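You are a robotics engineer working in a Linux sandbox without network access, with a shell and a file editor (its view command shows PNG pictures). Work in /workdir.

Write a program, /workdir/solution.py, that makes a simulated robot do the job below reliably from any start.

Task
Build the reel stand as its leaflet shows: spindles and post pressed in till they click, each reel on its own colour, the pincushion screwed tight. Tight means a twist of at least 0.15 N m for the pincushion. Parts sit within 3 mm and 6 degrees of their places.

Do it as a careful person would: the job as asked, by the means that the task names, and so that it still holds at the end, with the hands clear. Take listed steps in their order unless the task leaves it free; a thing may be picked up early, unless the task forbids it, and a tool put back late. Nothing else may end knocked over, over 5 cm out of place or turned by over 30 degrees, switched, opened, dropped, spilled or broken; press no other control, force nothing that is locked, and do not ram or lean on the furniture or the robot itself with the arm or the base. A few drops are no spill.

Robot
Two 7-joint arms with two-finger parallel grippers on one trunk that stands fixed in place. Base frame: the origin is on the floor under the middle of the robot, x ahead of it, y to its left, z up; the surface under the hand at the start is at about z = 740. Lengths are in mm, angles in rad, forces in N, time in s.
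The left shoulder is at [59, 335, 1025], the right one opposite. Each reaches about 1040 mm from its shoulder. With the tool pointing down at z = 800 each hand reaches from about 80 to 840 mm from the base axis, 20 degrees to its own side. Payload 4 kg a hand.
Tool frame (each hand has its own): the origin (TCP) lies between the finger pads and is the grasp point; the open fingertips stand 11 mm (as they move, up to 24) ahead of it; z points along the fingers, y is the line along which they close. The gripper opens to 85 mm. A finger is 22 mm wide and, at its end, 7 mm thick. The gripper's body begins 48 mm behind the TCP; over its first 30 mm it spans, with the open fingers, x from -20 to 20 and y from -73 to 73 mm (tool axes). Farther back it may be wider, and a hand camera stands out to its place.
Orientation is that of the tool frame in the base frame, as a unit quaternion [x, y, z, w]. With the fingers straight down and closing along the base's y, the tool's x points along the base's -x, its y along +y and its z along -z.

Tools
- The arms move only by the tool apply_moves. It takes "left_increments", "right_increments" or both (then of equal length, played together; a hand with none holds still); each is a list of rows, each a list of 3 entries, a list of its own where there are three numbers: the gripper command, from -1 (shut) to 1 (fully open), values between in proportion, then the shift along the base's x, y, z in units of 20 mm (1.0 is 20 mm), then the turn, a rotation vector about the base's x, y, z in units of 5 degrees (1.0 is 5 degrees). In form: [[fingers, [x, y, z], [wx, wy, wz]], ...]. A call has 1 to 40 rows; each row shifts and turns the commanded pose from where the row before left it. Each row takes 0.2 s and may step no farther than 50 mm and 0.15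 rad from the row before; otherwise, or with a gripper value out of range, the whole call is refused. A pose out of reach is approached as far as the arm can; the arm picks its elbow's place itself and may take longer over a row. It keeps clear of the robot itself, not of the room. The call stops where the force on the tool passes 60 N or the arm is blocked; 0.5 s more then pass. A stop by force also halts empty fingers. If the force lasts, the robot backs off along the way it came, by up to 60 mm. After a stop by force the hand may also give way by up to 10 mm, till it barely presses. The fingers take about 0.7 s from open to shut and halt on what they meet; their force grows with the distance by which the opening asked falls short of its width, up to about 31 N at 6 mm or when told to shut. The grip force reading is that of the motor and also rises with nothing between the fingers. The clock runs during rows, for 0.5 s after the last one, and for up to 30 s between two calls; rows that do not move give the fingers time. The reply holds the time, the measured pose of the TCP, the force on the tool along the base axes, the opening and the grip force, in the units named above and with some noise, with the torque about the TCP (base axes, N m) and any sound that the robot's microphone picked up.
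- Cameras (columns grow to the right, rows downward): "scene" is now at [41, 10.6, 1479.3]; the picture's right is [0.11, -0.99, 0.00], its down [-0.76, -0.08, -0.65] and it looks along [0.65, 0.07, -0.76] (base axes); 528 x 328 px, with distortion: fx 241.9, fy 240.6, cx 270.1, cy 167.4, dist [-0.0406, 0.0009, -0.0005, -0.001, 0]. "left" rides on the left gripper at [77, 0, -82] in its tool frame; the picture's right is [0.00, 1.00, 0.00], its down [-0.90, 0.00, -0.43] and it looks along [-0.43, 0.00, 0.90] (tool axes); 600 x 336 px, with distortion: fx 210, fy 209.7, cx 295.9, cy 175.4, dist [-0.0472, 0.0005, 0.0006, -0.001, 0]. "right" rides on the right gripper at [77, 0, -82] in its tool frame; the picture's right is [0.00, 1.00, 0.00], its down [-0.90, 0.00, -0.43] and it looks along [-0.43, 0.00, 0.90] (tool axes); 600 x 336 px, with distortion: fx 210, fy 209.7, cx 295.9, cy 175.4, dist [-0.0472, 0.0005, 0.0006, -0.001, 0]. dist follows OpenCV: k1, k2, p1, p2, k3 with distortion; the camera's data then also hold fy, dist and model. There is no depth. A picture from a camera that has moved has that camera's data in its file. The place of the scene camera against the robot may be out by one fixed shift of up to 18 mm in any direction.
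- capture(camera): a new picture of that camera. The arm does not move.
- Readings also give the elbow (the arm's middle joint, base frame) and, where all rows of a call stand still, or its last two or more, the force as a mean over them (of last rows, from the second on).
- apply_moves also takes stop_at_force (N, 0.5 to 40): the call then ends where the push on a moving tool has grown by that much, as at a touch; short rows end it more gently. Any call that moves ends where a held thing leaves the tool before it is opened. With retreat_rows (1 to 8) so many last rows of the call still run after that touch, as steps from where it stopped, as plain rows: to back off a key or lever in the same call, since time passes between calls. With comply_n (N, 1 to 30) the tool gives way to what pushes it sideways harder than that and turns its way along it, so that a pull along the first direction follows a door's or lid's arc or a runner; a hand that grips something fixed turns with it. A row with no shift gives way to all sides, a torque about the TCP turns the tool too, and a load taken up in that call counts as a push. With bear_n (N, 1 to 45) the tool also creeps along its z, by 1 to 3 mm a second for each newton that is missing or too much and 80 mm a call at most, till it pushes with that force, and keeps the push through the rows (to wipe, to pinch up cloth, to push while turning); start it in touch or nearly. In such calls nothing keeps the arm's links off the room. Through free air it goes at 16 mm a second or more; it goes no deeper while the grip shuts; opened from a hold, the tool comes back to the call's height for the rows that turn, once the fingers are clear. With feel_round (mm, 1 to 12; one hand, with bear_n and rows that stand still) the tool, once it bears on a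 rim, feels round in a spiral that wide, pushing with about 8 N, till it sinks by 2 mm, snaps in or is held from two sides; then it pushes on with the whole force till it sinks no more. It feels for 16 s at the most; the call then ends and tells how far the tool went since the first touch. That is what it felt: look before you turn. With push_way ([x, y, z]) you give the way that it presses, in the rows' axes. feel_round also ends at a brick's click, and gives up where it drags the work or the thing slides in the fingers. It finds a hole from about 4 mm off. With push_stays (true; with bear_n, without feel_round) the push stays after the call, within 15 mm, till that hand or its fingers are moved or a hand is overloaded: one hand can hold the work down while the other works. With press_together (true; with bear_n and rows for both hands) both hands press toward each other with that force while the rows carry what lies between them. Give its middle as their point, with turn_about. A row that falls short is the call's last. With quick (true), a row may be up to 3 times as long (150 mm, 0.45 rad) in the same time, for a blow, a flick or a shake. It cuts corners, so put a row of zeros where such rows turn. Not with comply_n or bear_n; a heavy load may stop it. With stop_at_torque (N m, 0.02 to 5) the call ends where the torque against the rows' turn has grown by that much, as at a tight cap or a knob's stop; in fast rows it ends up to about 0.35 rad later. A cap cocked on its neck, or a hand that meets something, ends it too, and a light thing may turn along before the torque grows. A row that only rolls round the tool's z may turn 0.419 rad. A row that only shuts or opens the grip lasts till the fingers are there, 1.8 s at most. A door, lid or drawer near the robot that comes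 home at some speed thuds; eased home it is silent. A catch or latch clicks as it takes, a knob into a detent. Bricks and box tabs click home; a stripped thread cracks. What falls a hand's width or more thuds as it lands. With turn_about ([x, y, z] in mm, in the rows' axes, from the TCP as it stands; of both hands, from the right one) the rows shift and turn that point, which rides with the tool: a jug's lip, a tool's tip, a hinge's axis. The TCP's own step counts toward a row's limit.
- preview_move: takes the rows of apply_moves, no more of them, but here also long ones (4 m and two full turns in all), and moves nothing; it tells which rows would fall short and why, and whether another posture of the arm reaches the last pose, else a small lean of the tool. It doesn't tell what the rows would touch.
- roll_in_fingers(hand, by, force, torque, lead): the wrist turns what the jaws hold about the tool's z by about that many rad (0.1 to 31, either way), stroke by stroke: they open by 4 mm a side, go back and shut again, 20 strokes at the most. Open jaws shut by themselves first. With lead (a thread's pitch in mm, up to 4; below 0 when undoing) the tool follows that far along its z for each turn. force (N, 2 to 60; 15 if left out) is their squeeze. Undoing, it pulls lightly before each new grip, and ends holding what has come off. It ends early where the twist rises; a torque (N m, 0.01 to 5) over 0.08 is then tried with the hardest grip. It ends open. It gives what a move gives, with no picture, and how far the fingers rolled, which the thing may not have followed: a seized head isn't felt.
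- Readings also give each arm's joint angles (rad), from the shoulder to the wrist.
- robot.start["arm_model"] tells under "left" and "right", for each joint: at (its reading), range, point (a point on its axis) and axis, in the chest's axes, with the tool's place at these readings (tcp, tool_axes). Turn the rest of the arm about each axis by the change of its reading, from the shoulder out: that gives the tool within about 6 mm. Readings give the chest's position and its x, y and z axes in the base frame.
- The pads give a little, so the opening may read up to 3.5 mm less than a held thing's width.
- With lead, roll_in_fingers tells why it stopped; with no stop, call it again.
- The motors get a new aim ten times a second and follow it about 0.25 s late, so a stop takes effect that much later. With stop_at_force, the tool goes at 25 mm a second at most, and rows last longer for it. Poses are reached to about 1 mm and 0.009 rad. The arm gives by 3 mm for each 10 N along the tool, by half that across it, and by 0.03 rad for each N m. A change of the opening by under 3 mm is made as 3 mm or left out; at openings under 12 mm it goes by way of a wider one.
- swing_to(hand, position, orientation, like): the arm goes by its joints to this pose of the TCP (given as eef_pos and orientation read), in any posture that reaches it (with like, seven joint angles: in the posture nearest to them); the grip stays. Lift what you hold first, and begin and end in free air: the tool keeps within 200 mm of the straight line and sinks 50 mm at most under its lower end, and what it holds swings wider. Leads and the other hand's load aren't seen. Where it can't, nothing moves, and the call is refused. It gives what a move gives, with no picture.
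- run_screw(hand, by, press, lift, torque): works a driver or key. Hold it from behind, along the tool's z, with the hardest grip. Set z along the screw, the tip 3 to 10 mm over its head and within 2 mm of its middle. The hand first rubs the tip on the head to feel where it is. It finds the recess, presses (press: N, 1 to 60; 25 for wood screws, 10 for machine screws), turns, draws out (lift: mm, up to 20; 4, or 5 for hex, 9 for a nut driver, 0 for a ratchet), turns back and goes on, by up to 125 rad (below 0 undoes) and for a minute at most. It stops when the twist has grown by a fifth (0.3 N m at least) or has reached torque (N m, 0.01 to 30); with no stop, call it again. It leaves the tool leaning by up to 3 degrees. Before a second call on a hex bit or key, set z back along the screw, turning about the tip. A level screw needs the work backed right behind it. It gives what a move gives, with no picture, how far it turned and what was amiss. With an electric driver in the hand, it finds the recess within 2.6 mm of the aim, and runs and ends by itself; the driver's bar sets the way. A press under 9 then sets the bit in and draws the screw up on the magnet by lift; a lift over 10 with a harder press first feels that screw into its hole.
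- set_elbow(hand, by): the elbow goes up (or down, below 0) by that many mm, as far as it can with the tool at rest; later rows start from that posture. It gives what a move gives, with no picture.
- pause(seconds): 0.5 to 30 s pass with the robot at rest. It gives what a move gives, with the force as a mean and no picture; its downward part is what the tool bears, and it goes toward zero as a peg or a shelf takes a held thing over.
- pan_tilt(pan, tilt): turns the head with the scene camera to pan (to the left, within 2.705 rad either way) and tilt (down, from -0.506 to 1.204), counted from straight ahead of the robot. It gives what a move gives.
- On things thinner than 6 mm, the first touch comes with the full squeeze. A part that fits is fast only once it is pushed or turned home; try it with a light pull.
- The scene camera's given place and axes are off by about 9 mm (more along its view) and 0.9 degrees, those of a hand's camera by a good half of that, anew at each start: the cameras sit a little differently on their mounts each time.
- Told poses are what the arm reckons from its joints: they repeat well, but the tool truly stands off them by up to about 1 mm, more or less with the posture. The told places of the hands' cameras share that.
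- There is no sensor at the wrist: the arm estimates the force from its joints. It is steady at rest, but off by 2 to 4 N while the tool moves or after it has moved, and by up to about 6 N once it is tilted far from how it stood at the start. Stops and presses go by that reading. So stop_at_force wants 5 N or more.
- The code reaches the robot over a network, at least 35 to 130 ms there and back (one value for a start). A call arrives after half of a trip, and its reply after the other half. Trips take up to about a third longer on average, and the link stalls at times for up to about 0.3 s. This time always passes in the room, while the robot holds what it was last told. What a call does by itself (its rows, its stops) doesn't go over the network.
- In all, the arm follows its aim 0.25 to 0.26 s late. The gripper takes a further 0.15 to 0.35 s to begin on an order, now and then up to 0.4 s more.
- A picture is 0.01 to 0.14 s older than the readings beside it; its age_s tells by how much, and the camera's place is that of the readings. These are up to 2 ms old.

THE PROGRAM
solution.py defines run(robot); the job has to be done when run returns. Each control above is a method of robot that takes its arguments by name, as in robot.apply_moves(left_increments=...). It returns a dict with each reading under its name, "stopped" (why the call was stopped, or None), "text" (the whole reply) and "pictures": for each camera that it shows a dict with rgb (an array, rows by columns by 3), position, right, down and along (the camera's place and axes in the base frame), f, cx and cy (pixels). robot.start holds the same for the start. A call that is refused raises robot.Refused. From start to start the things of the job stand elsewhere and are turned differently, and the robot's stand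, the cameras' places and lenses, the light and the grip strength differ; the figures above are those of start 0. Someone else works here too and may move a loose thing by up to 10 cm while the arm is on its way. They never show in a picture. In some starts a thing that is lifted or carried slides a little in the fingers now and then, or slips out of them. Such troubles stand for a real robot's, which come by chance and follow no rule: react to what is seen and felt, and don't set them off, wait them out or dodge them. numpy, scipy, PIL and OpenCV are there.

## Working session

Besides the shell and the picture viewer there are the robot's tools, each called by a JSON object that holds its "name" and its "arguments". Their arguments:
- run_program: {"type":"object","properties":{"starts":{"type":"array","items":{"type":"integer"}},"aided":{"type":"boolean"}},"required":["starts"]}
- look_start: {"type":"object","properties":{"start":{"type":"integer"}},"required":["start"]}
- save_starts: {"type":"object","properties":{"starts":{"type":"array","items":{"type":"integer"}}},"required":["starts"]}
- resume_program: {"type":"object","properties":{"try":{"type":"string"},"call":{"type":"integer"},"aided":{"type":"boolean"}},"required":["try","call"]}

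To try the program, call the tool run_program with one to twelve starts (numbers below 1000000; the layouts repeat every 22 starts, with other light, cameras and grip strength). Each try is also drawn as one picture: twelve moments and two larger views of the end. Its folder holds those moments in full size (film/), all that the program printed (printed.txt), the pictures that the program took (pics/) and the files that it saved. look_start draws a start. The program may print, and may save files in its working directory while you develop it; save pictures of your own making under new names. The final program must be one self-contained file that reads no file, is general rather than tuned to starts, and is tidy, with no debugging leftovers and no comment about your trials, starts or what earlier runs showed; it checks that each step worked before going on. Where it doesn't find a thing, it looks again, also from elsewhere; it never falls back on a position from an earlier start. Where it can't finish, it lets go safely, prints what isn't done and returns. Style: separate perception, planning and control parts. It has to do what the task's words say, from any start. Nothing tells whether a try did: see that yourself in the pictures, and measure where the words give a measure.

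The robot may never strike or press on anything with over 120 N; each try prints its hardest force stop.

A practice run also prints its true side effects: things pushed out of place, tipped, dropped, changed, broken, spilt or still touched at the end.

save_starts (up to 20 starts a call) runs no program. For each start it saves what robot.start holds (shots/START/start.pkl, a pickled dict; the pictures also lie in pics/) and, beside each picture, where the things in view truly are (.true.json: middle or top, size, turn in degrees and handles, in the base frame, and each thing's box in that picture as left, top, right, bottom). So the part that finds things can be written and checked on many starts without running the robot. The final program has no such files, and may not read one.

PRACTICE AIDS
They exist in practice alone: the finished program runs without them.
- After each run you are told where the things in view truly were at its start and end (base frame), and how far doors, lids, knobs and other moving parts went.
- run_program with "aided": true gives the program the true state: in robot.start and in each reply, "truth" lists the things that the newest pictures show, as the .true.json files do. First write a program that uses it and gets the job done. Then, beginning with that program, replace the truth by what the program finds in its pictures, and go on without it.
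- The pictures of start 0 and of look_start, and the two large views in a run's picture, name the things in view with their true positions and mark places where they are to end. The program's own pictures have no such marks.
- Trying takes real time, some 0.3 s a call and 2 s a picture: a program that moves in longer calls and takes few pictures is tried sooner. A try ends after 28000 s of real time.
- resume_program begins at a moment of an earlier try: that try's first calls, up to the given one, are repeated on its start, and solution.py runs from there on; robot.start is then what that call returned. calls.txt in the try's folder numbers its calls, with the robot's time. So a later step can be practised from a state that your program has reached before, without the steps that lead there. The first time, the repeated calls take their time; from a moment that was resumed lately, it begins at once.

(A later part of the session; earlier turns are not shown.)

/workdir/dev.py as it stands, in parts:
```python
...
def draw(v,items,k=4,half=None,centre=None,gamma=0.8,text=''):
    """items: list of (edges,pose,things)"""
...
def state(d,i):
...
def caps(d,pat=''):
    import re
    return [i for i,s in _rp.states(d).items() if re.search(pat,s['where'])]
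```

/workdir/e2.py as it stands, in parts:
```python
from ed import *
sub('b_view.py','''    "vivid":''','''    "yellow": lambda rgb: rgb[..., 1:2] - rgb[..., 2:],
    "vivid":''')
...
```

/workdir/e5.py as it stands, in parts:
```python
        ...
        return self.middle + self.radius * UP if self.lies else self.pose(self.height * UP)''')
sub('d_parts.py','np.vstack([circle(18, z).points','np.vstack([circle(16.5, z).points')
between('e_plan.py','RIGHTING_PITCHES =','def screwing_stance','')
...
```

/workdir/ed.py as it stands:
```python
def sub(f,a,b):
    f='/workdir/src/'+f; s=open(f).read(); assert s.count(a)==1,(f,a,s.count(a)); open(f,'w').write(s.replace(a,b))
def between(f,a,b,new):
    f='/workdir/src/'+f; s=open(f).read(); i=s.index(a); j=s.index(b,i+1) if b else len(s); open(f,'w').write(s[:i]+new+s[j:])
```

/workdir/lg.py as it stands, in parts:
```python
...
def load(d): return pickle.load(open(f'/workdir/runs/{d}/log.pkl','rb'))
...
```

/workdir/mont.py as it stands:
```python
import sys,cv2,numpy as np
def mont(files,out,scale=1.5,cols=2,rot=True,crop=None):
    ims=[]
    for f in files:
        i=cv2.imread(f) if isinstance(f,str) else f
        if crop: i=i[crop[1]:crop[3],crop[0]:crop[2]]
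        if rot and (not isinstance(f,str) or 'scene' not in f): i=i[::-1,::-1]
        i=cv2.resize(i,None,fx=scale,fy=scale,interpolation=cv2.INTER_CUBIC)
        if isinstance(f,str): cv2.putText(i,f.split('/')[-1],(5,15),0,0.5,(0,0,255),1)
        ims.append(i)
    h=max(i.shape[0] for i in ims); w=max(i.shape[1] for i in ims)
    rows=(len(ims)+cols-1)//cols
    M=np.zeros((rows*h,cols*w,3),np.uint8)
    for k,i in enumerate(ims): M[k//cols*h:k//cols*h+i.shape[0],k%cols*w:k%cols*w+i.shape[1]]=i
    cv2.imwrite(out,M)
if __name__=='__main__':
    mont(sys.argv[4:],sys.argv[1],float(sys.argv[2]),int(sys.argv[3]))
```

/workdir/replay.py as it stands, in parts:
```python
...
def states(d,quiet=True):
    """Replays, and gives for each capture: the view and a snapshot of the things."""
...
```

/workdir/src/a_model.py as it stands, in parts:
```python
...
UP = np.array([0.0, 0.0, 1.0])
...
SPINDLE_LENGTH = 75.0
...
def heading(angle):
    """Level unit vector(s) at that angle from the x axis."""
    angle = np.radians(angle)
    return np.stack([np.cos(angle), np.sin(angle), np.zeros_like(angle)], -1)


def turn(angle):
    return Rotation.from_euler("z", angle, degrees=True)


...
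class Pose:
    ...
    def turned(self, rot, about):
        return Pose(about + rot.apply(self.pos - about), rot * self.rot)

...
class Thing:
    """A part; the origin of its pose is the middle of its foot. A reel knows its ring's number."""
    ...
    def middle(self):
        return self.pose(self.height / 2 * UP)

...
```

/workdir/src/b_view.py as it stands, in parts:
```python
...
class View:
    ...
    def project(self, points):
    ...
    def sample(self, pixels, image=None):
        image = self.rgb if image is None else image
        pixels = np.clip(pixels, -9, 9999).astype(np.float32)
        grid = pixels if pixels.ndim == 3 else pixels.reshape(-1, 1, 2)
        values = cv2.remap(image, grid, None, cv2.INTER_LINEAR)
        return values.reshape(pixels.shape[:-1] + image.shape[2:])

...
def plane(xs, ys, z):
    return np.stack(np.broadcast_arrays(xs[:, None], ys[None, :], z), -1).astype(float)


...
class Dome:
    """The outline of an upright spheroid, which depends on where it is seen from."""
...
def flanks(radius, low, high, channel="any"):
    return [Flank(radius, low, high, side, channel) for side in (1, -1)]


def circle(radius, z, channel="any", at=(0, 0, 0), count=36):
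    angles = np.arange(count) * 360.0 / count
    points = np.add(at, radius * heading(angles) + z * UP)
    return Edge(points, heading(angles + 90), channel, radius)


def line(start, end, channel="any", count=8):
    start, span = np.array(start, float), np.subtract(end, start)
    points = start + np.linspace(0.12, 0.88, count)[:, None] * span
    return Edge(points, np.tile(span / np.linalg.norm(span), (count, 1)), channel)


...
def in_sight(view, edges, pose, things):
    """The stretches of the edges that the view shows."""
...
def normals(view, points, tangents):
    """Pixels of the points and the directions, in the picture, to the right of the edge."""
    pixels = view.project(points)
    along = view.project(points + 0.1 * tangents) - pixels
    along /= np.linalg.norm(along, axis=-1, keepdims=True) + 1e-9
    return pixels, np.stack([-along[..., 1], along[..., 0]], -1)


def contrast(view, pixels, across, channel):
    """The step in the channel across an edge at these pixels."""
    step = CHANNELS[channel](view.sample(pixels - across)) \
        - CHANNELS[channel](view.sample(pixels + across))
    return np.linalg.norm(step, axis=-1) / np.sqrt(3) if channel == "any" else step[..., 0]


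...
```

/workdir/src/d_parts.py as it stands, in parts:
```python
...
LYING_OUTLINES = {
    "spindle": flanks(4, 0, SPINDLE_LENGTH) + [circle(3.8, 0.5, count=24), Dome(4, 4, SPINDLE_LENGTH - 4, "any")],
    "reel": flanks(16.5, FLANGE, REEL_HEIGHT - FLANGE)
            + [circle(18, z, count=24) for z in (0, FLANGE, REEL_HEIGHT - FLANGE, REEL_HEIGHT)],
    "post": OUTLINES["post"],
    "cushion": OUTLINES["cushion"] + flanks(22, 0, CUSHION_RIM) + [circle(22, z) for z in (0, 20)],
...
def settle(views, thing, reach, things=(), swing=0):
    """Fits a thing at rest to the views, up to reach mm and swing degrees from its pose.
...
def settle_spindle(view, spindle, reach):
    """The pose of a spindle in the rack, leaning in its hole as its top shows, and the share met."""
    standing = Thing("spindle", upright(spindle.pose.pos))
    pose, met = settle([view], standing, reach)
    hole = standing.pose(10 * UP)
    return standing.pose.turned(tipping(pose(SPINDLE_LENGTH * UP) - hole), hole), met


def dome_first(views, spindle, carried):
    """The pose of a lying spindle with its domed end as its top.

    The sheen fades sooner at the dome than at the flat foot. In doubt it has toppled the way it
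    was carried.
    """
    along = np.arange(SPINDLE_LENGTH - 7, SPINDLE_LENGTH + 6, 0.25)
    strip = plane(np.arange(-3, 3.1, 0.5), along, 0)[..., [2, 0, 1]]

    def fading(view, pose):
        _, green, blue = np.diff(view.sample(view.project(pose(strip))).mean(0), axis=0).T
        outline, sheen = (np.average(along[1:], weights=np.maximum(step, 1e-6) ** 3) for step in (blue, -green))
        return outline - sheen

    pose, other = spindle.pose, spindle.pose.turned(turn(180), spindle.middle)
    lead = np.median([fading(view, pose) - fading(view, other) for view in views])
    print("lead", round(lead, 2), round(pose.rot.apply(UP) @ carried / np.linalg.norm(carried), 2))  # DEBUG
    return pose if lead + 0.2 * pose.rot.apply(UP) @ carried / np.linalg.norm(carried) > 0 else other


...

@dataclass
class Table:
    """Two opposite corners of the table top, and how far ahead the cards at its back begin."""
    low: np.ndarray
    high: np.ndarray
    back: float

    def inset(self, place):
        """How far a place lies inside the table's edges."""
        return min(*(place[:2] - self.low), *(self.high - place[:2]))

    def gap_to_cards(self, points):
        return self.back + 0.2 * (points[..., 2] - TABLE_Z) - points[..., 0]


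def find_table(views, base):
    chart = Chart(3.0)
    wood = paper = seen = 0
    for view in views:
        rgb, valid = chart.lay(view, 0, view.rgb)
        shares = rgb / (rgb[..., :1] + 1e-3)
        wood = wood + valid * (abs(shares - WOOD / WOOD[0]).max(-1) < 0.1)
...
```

View /workdir/runs/031_start17/film.png

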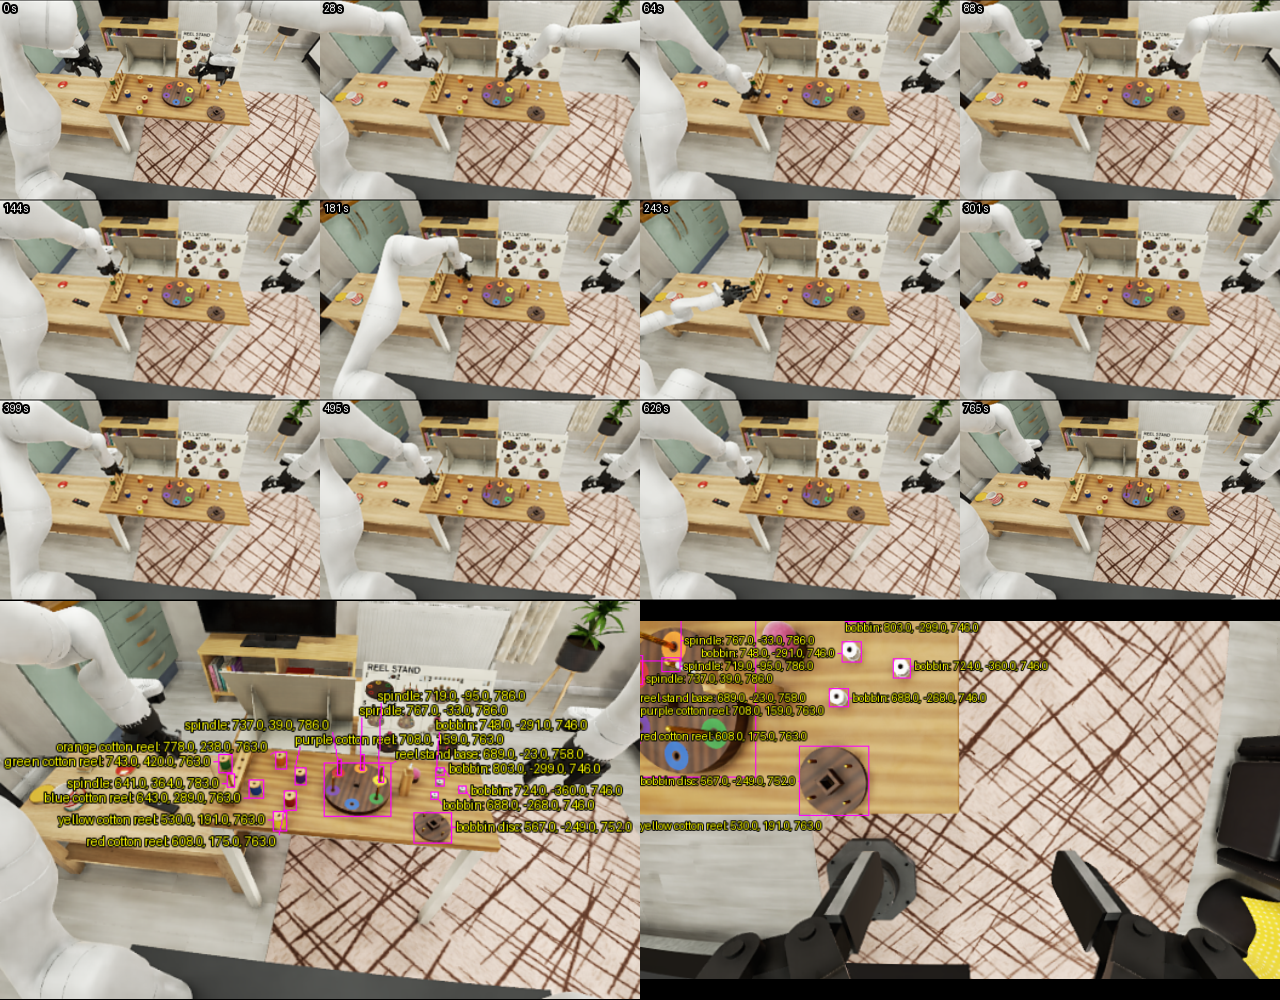

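```bash
cd /workdir && cat > t28.py <<'E'
from dev import *
d='031_start17'; ims=[]
for i in (213,232):
    s=state(d,i); t=min([t for t in s.loose if t.kind=='spindle'],key=lambda t:np.linalg.norm(t.pose.pos[:2]-s.v.tool.pos[:2]))
    p,m=settle_spindle(s.v,t,9); print(i,m)
    ims.append(draw(s.v,[],k=8,half=20,centre=s.v.project(t.top),text=f'{i} {m:.2f}'))
for d in('031_start17','031_start18'):
  C=caps(d,'inspect')
  for k in range(0,len(C),3):
    S=[state(d,i) for i in C[k:k+3]]; s=S[0]; c=S[1].v.camera(150*UP)
    t=min([t for t in s.loose if t.lies],key=lambda t:np.linalg.norm((t.middle-c)[:2]))
    if t.kind!='spindle': continue
    p,m=settle([q.v for q in S],t,12,s.things,10); t=Thing('spindle',p); print(d,C[k],t.middle,p.rot.apply(UP),m)
    for q in S[:2]:
        P=plane(np.arange(-8,8,0.2),np.arange(-10,86,0.2),0)[...,[2,0,1]]
        im=(255*np.clip(q.v.sample(q.v.project(p(P))),0,1)).astype(np.uint8)[:,:,::-1].copy()
        for u in(50,425): cv2.line(im,(u,0),(u,12),(255,255,0)); cv2.line(im,(u,68),(u,80),(255,255,0))
        cv2.putText(im,f'{d[-2:]} {q.i}',(200,12),0,0.4,(255,255,255)); ims.append(im)
top=np.hstack(ims[:2]); rest=ims[2:]
body=np.vstack([np.hstack(rest[k:k+2]) for k in range(0,len(rest),2)])
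cv2.imwrite('v/a.png',np.vstack([np.pad(top,((0,0),(0,body.shape[1]-top.shape[1]),(0,0))),body]))
E
python t28.py
```

```text
213 0.8125
232 0.375
031_start17 57 [808.  197.6 744. ] [-0.8  0.6  0. ] 0.7481425651871142
031_start17 87 [808.2 197.6 744. ] [-0.8  0.6  0. ] 0.6822442130947608
031_start17 183 [710.4 -76.9 765. ] [-0.1  1.   0. ] 0.5201428827707493
031_start18 56 [593.3 213.5 744. ] [-0.2  1.   0. ] 0.5136055430873164
031_start18 153 [626.1 127.7 744. ] [0.1 1.  0. ] 0.5549530449128165
```

View /workdir/v/a.png

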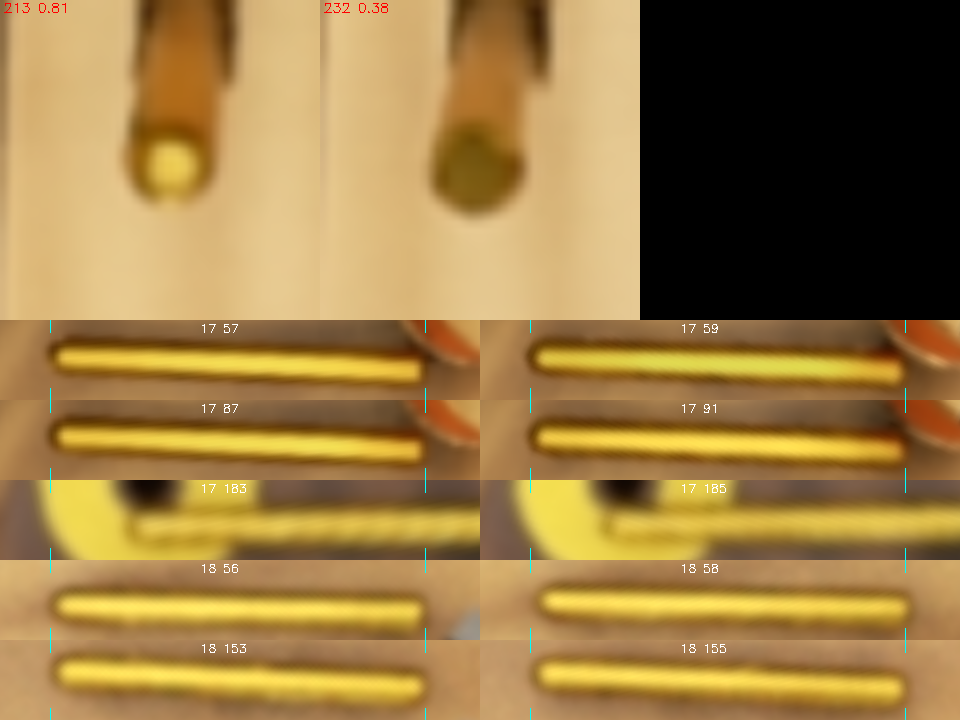

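```bash
cd /workdir && cat > t29.py <<'E'
from dev import *
import os
def cases():
    T={'19':[(797,49),(729,-76),(707,80),(770,-10)],'20':[(740,117),(689,335),(793,168),(727,217)],'21':[(776,-47),(731,160),(694,156)]}
    for k,ts in T.items():
        d='028_start'+k; S=[state(d,i) for i in caps(d,'_go>look_from')]
        for x,y in ts:
            c=np.array([x,y,750.]); s=S[-1]; t=min([t for t in s.loose if t.lies],key=lambda t:np.linalg.norm(t.middle-c))
            yield d,sorted([q.v for q in S],key=lambda v:np.linalg.norm((v.camera(150*UP)-c)[:2]))[:3],t,s.things
    for d in sorted(os.listdir('runs')):
      if d<'031' or not os.path.exists(f'runs/{d}/states.pkl'): continue
      C=caps(d,'inspect')
      for k in range(0,len(C),3):
        S=[state(d,i) for i in C[k:k+3]]; s=S[0]; c=S[1].v.camera(150*UP)
        t=min([t for t in s.loose if t.lies],key=lambda t:np.linalg.norm((t.middle-c)[:2]))
        if t.kind=='spindle': yield d,[q.v for q in S],t,s.things
if __name__=='__main__':
  LYING_OUTLINES['spindle']=flanks(2.4,0,75,'green')+flanks(4.2,0,75,'brass')+[line((-4,-2,0.8),(-4,2,0.8),'green',6),line((-4,2,74.2),(-4,-2,74.2),'green',6)]
  ims=[]; D=[]
  for d,views,t,things in cases():
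    p,m=settle(views,t,20,things,10); t=Thing('spindle',p)
    if p.rot.apply(UP)[1]>0: p=p.turned(turn(180),t.middle)
    print(d,t.middle,round(m,2)); row=[]
    P=plane(np.arange(-7,7.01,0.25),np.arange(-8,83.01,0.25),0)[...,[2,0,1]]
    for v in views:
        a=v.sample(v.project(p(P))); D.append(a)
        im=(255*np.clip(a,0,1)).astype(np.uint8)[:,:,::-1].copy()
        for u in(32,332): cv2.line(im,(u,0),(u,8),(255,255,0)); cv2.line(im,(u,48),(u,56),(255,255,0))
        row.append(im)
    ims.append(np.hstack(row))
  cv2.imwrite('v/a.png',np.vstack(ims)); np.save('strips.npy',D)
E
python t29.py
```

```text
028_start19 [797.3  49.9 744. ] 0.86
028_start19 [722.8 -77.1 765. ] 0.34
028_start19 [704.6  86.4 744. ] 0.76
028_start19 [769.  -8. 744.] 0.83
028_start20 [740.3 113.5 766.8] 0.73
028_start20 [691.2 328.9 744. ] 0.73
028_start20 [788.4 170.5 744. ] 0.78
028_start20 [726.6 223.6 744. ] 0.78
028_start21 [773.9 -33.  767.4] 0.43
028_start21 [738.1 153.1 744. ] 0.7
028_start21 [702.7 132.2 744. ] 0.47
031_start17 [808.2 196.7 744. ] 0.86
031_start17 [803.7 199.8 744. ] 0.78
031_start17 [715.4 -64.4 765. ] 0.52
031_start18 [592.7 208.9 744. ] 0.72
031_start18 [625.9 127.6 744. ] 0.8
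```

View /workdir/v/a.png

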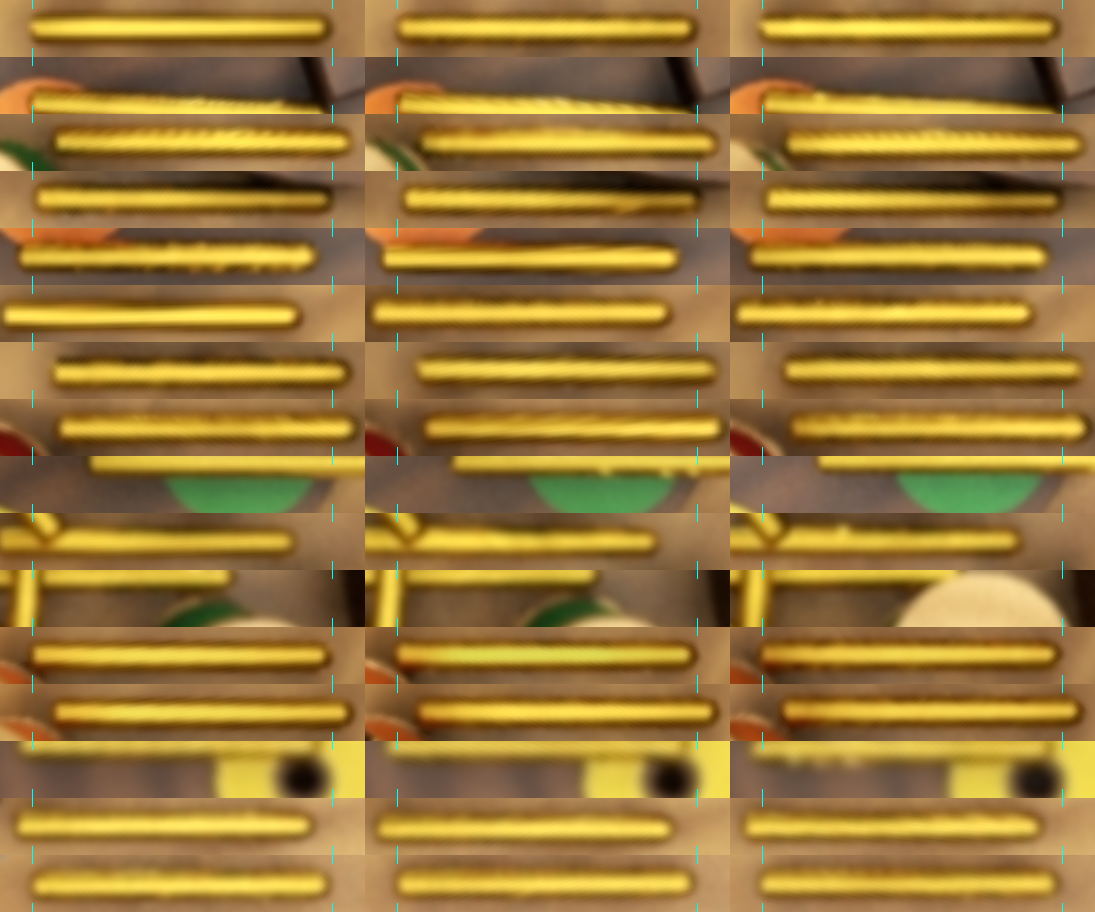

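```bash
cd /workdir && cat > t30.py <<'E'
from t29 import *
E=flanks(2.4,0,75,'green')+flanks(4.2,0,75,'brass')+[line((-4,-2,0.8),(-4,2,0.8),'green',6),line((-4,2,74.2),(-4,-2,74.2),'green',6)]
LYING_OUTLINES['spindle']=E
d,views,t,things=next(cases())
p,m=settle(views,t,20,things,10)
for v in views[:2]:
  for e in E:
    q=in_sight(v,[e],p,[Thing('spindle',p)])
    if not q: print('hidden'); continue
    q=q[0]; px,ac=normals(v,p(q.points),p.rot.apply(q.tangents)); print(q.channel,len(px),contrast(v,px,ac,q.channel).mean().round(3))
A=np.load('strips.npy')[0]; print(A[::2,180].T.round(2)); print(A[28,20:52:2].T.round(2)); print(A[28,312:345:2].T.round(2))
E
python t30.py
```

```text
hidden
hidden
brass 16 0.184
brass 16 0.168
green 6 0.155
green 6 -0.142
hidden
hidden
brass 16 0.166
brass 16 0.166
green 6 0.136
green 6 -0.113
[[0.6 0.6 0.6 0.6 0.6 0.5 0.5 0.5 0.5 0.6 0.8 0.9 1.  1.  1.  1.  0.9 0.8 0.6 0.5 0.4 0.4 0.4 0.5 0.5 0.5 0.5 0.5 0.5]
 [0.5 0.4 0.4 0.4 0.4 0.4 0.3 0.3 0.4 0.5 0.6 0.8 0.9 0.9 0.9 0.9 0.8 0.6 0.5 0.4 0.2 0.3 0.3 0.3 0.3 0.4 0.4 0.4 0.4]
 [0.3 0.3 0.3 0.3 0.2 0.2 0.2 0.1 0.1 0.1 0.2 0.3 0.3 0.4 0.4 0.3 0.3 0.2 0.1 0.1 0.  0.1 0.1 0.2 0.2 0.2 0.2 0.3 0.3]]
[[0.7 0.7 0.7 0.7 0.7 0.8 0.8 0.9 0.9 0.9 0.9 0.9 0.9 1.  1.  1. ]
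 [0.5 0.5 0.5 0.5 0.5 0.6 0.6 0.7 0.7 0.8 0.8 0.8 0.8 0.8 0.8 0.8]
 [0.3 0.3 0.3 0.3 0.3 0.3 0.3 0.3 0.3 0.3 0.3 0.3 0.3 0.3 0.3 0.3]]
[[0.9 0.9 0.9 0.8 0.8 0.6 0.5 0.4 0.4 0.4 0.5 0.5 0.6 0.6 0.6 0.7 0.7]
 [0.8 0.7 0.7 0.7 0.6 0.5 0.4 0.3 0.3 0.3 0.3 0.4 0.4 0.5 0.5 0.5 0.5]
 [0.3 0.3 0.3 0.2 0.2 0.2 0.1 0.1 0.1 0.1 0.2 0.2 0.3 0.3 0.3 0.3 0.3]]
```

```bash
cd /workdir && python - <<'E'
from ed import *
between('b_view.py','@dataclass\nclass Flank','def circle(','''@dataclass
class Flank:
    """One side of a cylinder's outline, or of a band that spreads less far round toward the eye."""
    radius: float
    low: float
    high: float
    side: int
    channel: str
    spread: float

    def seen_from(self, eye):
        spread = min(np.arccos(min(self.radius / np.hypot(*eye[:2]), 1)), np.radians(self.spread))
        foot = self.radius * heading(np.degrees(np.arctan2(eye[1], eye[0]) + self.side * spread))
        return line(*[foot + self.low * UP, foot + self.high * UP][::self.side], self.channel, 12)


def flanks(radius, low, high, channel="any", spread=90):
    return [Flank(radius, low, high, side, channel, spread) for side in (1, -1)]


''')
sub('d_parts.py','''    "spindle": flanks(4, 0, SPINDLE_LENGTH) + [circle(3.8, 0.5, count=24), Dome(4, 4, SPINDLE_LENGTH - 4, "any")],
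''','''    "spindle": flanks(4.2, 0, SPINDLE_LENGTH, "brass") + flanks(4, 0, SPINDLE_LENGTH, "green", 37)
               + [line((-4, -2, 1), (-4, 2, 1), "green", 10), line((-4, 2, 74), (-4, -2, 74), "green", 10)],
''')
E
cat > t30.py <<'E'
from t29 import *
E=LYING_OUTLINES['spindle']
d,views,t,things=next(cases())
p,m=settle(views,t,20,things,10)
for v in views[:1]:
  for e in E:
    q=in_sight(v,[e],p,[Thing('spindle',p)])
    if not q: print('hidden'); continue
    q=q[0]; px,ac=normals(v,p(q.points),p.rot.apply(q.tangents)); print(q.channel,len(px),contrast(v,px,ac,q.channel).mean().round(3))
E
python t30.py
```

```text
brass 12 0.184
brass 12 0.168
green 12 0.353
green 12 0.4
green 10 -0.021
green 10 0.039
```

```bash
cd /workdir && python - <<'E'
from ed import *
sub('d_parts.py','''[line((-4, -2, 1), (-4, 2, 1), "green", 10), line((-4, 2, 74), (-4, -2, 74), "green", 10)],''','''[line((-4, 2, 1), (-4, -2, 1), "green", 10), line((-4, -2, 74), (-4, 2, 74), "green", 10)],''')
E
python t30.py; sed -i "/LYING_OUTLINES\['spindle'\]=/d" t29.py; python t29.py
```

```text
brass 12 0.183
brass 12 0.166
green 12 0.356
green 12 0.4
green 10 0.273
green 10 -0.01
028_start19 [795.   50.8 744. ] 0.83
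028_start19 [728.8 -75.7 765. ] 0.73
028_start19 [706.8  81.  744. ] 0.78
028_start19 [767.5  -6.6 744. ] 0.78
028_start20 [739.4 116.4 766.8] 0.77
028_start20 [686.7 336.6 744. ] 0.79
028_start20 [791.  168.9 744. ] 0.73
028_start20 [726.  216.5 744. ] 0.72
028_start21 [773.9 -45.8 767.4] 0.58
028_start21 [731.1 159.2 744. ] 0.76
028_start21 [693.6 155.1 744. ] 0.63
031_start17 [816.5 191.4 744. ] 0.65
031_start17 [806.3 198.1 744. ] 0.81
031_start17 [709.1 -62.1 765. ] 0.59
031_start18 [591.9 212.9 744. ] 0.75
031_start18 [625.9 130.1 744. ] 0.71
```

View /workdir/v/a.png

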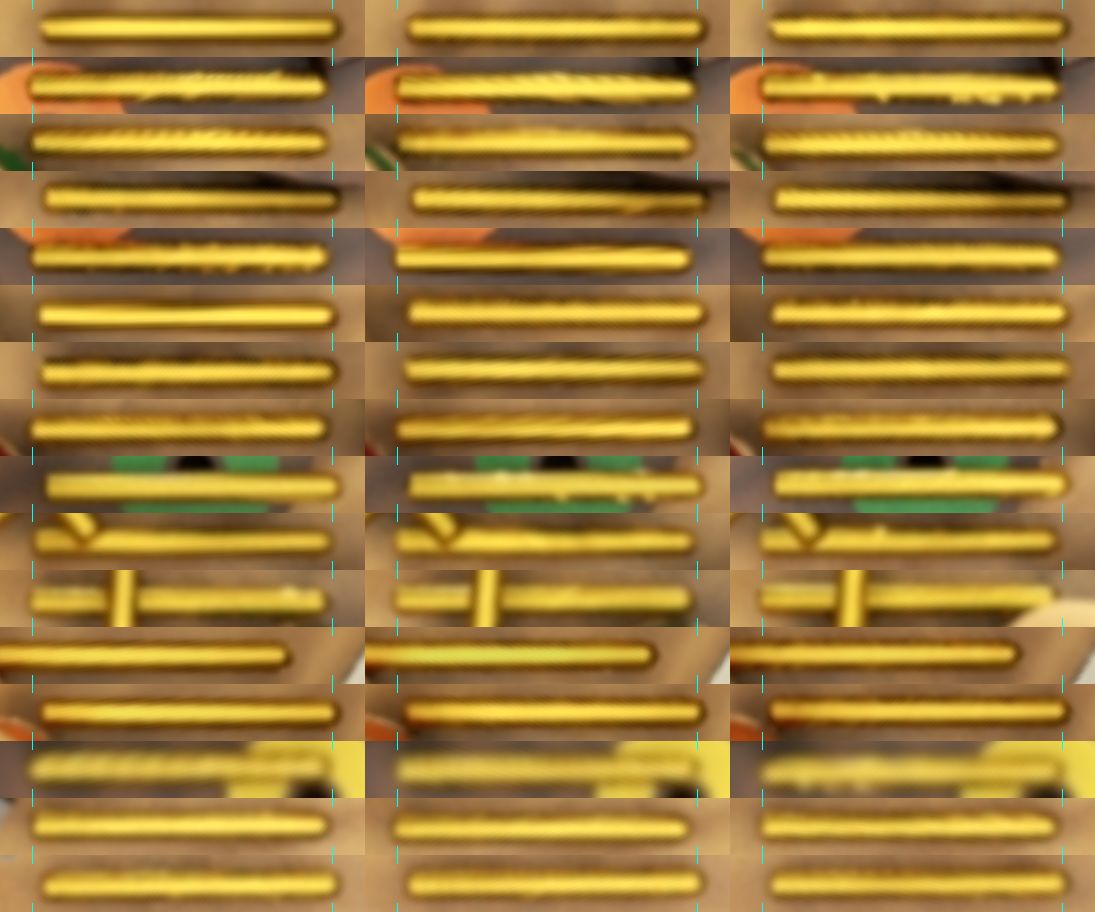

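```bash
cd /workdir && python - <<'E'
from ed import *
sub('d_parts.py','''[line((-4, 2, 1), (-4, -2, 1), "green", 10), line((-4, -2, 74), (-4, 2, 74), "green", 10)],''','''[line((-4, 2, 2), (-4, -2, 2), "green", 10), line((-4, -2, 73), (-4, 2, 73), "green", 10)],''')
E
python t29.py; cat > t31.py <<'E'
import numpy as np,cv2
np.set_printoptions(suppress=True,precision=2,linewidth=200)
A=np.load('strips.npy'); u=np.arange(-8,83.01,0.25); v=np.arange(-7,7.01,0.25)
top=A[:,:,-64:]; foot=A[:,:,::-1][:,:,-64:]; uu=u[-64:]
cv2.imwrite('v/a.png',cv2.resize((255*np.hstack([np.median(top,0),np.median(foot,0)])).clip(0,255).astype(np.uint8)[:,:,::-1],None,fx=6,fy=6))
def edge(p):
    g=np.maximum(-np.diff(p,axis=-1),1e-6)**3; return (g*uu[1:]).sum(-1)/g.sum(-1)
def feats(a):
    c=a[:,abs(v)<=1].mean(1); s=a[:,(abs(v)>=1.75)&(abs(v)<=2.5)].mean(1); w=a[:,abs(v)<=3].mean(1); o=a[:,(abs(v)>=3)&(abs(v)<=4)].mean(1)
    e=edge(c[...,1]); out=[]
    for k in range(len(a)):
        near=(uu>e[k]-0.5)&(uu<e[k]+3)
        out.append([-c[k,near,2].min()*10,-c[k,near,1].min()*10,-c[k,near,0].min()*10])
    return np.c_[out,e-edge(s[...,1]),edge(-w[...,2])-edge(w[...,1]),edge(-c[...,2])-e,edge(-c[...,2])-edge(-o[...,2])]
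D=(feats(top)-feats(foot)).reshape(-1,3,7); print(np.median(D,1)); print((D>0).mean((0,1)),(np.median(D,1)>0).mean(0))
E
python t31.py
```

```text
028_start19 [796.2  50.4 744. ] 0.93
028_start19 [728.4 -74.6 765. ] 0.88
028_start19 [706.3  82.1 744. ] 0.91
028_start19 [768.9  -7.8 744. ] 0.8
028_start20 [739.1 117.5 766.8] 0.9
028_start20 [687.3 335.5 744. ] 0.93
028_start20 [792.  168.2 744. ] 0.87
028_start20 [726.1 217.5 744. ] 0.87
028_start21 [775.  -47.7 767.4] 0.58
028_start21 [730.2 159.9 744. ] 0.87
028_start21 [693.5 156.2 744. ] 0.77
031_start17 [807.2 197.4 744. ] 0.95
031_start17 [807.4 197.4 744. ] 0.93
031_start17 [709.1 -61.3 765. ] 0.72
031_start18 [591.6 214.4 744. ] 0.85
031_start18 [625.9 128.8 744. ] 0.84
[[ 1.61  2.26  2.5  -0.19  0.42  0.12 -0.14]
 [-0.2   1.16  2.87  1.92  0.81  0.57 -0.2 ]
 [-0.73 -1.56 -2.23  0.04 -0.28 -0.03  4.08]
 [ 0.94  1.82  2.36  0.24  0.45  0.28  0.16]
 [-0.32 -0.34 -0.02  0.46  0.48  0.54  0.29]
 [-0.12 -0.9  -1.36  0.45  0.4   0.34  0.49]
 [ 0.14 -0.01 -0.06  0.48  0.69  0.48  0.22]
 [ 0.02 -0.23 -0.21  0.05 -0.07  0.09  0.41]
 [-0.35 -1.98 -2.71  0.07  0.39  0.44  0.46]
 [ 0.32  0.4   0.39  0.54  0.68  0.58 -0.22]
 [ 0.18  0.73  1.09  0.11  0.35  0.24  0.24]
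 [ 0.25 -0.3  -0.38  0.48  0.24  0.13 -0.53]
 [ 0.27 -0.24 -0.32  0.04  0.2  -0.28 -0.59]
 [ 0.48 -2.49 -2.71  0.18  0.97  0.91 -0.88]
 [ 0.01 -0.08 -0.05  0.41  0.4   0.32  1.29]
 [ 0.12  0.01  0.23 -0.06  0.21  0.23  0.41]]
[0.65 0.42 0.42 0.77 0.83 0.85 0.67] [0.69 0.38 0.38 0.88 0.88 0.88 0.62]
```

View /workdir/v/a.png

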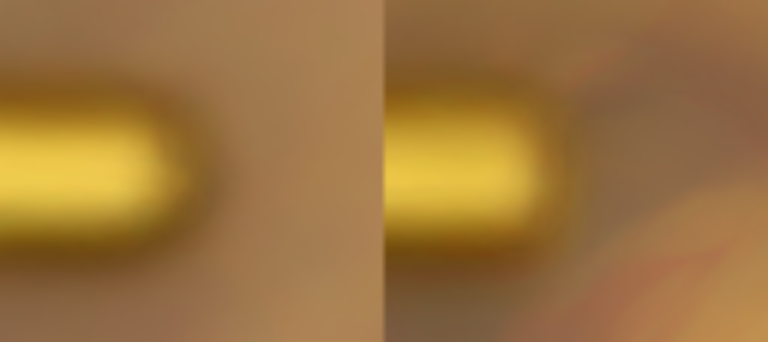

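```bash
cd /workdir && sed -i 's/lead + 0.2 \* pose/lead + 0.3 * pose/' src/d_parts.py && cat t21.py | head -30; python lg.py 031_start18 255 610 'thud|STOP|grip>' | cut -c1-150; cat > t32.py <<'E'
from dev import *
d='031_start18'; C=caps(d,'look_again'); ims=[]
for k in range(0,len(C),6):
    S=[state(d,i) for i in C[k:k+6]]
    nxt=[i for i in caps(d) if i>C[k+5]]
    if nxt: print(C[k],[(t.middle.round().astype(int).tolist(),t.ring,'L'*int(t.lies)) for t in state(d,nxt[0]).loose if t.kind=='reel'])
    if 270<C[k]<290 or 394<C[k]<440: ims+=[(255*np.clip(s.v.rgb,0,1)).astype(np.uint8)[:,:,::-1] for s in S if s.side=='left'][1:]
print(np.round(S[0].hues))
mont(ims,'v/a.png',1,2,rot=False)
E
python t32.py
```

```text
from drops import *
import dev
ims=[]
kind=sys.argv[1]
for s,r in [(s,r) for s in (16,17,18,19) for r in map(int,sys.argv[2])]:
    first,R,base,table=rounds(f'025_start{s}'); views=R[r]
    known=[base,find_rack(views)]; known+=[Thing('spindle',upright(f)) for f in known[1].pose(RACK_HOLES+6*UP)][:0]
    dev.DBG=D=[]; t0=time.time()
    out=find_things(views,kind,9,table,known,True)
    print(s,r,f'{time.time()-t0:.0f}s',' '.join(f"{'L' if t.lies else 'S'}{'*' if t in out else ''}{t.middle[0]:.0f},{t.middle[1]:.0f},{t.middle[2]:.0f}:{sc:.2f}/{m:.2f}" for t,sc,m in D if m>0.33))
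    for t,sc,m in D:
        if t in out and (t.lies or t.pose.pos[2]>745):
            v=nearest_views(views,t.top,1,known)[0]
            ims.append(draw(v,[((LYING_OUTLINES if t.lies else OUTLINES)[kind],t.pose,[t]+known)],k=(2 if kind in('post','disc') else 3),half=(48 if kind in('post','disc') else 32),text=f'{s} {t.middle[0]:.0f},{t.middle[1]:.0f} {sc:.2f} {m:.2f}'))
mont(ims[:24],f'v/{kind}.png',1,8,rot=False)
255 t476 l 10 [18] p556.2,-15.8,800.7 y-35 F-0.1,0.3,1.0 w7.9 STOP snap _short>put>feel_down>feel_to>_dropping
265 t487 l 1  p695.0,138.3,777.9 y-17 F0.7,0.6,1.4 w36.1   _short>take>seize>grip>set_opening>_dropping
268 t491 l 5  p692.6,-53.7,930.7 y-17 F-0.4,1.3,0.1 w42.5  thud _short>put>start_on_seat>aim>travel>move>_dropping
358 t678 l 1  p550.1,135.8,778.6 y-21 F0.9,0.9,1.2 w34.8   _short>take>seize>grip>set_opening>_dropping
377 t706 l 1  p726.9,296.8,778.8 y-3 F0.5,1.2,0.4 w35.2   _short>take>seize>grip>set_opening>_dropping
418 t775 l 1  p550.7,280.5,778.6 y-6 F-0.1,1.4,1.9 w35.6   _short>take>seize>grip>set_opening>_dropping
421 t779 l 6  p591.6,55.1,888.6 y-6 F0.6,1.5,0.3 w42.0  thud, thud _short>put>start_on_seat>aim>travel>move>_dropping
455 t844 l 1  p725.3,158.6,771.6 y-163 F0.3,0.8,1.4 w35.6   _short>stand_up>seize>grip>set_opening>_dropping
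477 t883 l 1  p611.0,229.7,778.8 y-11 F0.1,0.7,0.4 w36.1   _short>take>seize>grip>set_opening>_dropping
498 t910 l 1  p751.9,220.0,778.4 y-9 F0.3,0.0,1.6 w35.6   _short>take>seize>grip>set_opening>_dropping
38 [([554, 282, 763], np.int64(2), ''), ([554, 136, 763], np.int64(3), ''), ([697, 139, 763], np.int64(4), ''), ([787, 139, 763], np.int64(1), ''), ([754, 221, 763], np.int64(0), ''), ([728, 298, 763], np.int64(5), '')]
136 [([787, 139, 763], np.int64(1), ''), ([728, 298, 763], np.int64(5), ''), ([754, 221, 763], np.int64(0), ''), ([697, 139, 763], np.int64(4), ''), ([554, 281, 763], np.int64(2), ''), ([554, 136, 763], np.int64(3), '')]
272 [([554, 281, 763], np.int64(2), ''), ([810, 136, 763], np.int64(1), ''), ([729, 298, 763], np.int64(5), ''), ([554, 136, 763], np.int64(3), ''), ([755, 221, 763], np.int64(0), '')]
288 [([553, 136, 763], np.int64(3), ''), ([554, 280, 763], np.int64(2), ''), ([809, 135, 763], np.int64(1), ''), ([728, 297, 763], np.int64(5), ''), ([754, 220, 763], np.int64(0), '')]
305 [([554, 282, 763], np.int64(2), ''), ([754, 221, 763], np.int64(0), ''), ([810, 135, 763], np.int64(1), ''), ([728, 298, 763], np.int64(5), ''), ([554, 136, 763], np.int64(3), '')]
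321 [([729, 297, 763], np.int64(5), ''), ([755, 220, 763], np.int64(0), ''), ([554, 135, 763], np.int64(3), ''), ([810, 135, 763], np.int64(1), ''), ([554, 280, 763], np.int64(2), '')]
337 [([554, 281, 763], np.int64(2), ''), ([809, 136, 763], np.int64(1), ''), ([553, 136, 763], np.int64(4), ''), ([754, 220, 763], np.int64(0), ''), ([728, 298, 763], np.int64(5), ''), ([568, -419, 763], np.int64(3), '')]
396 [([754, 220, 763], np.int64(0), ''), ([809, 135, 763], np.int64(1), ''), ([554, 280, 763], np.int64(3), '')]
426 [([754, 220, 763], np.int64(0), ''), ([809, 135, 763], np.int64(1), ''), ([731, 161, 758], np.int64(3), 'L')]
511 [([809, 136, 763], np.int64(1), '')]
529 [([809, 136, 763], np.int64(1), '')]
546 [([810, 136, 763], np.int64(1), '')]
561 [([809, 136, 763], np.int64(1), '')]
577 [([809, 136, 763], np.int64(1), '')]
[-144.  120.   53.   34.    3.  -83.]
```

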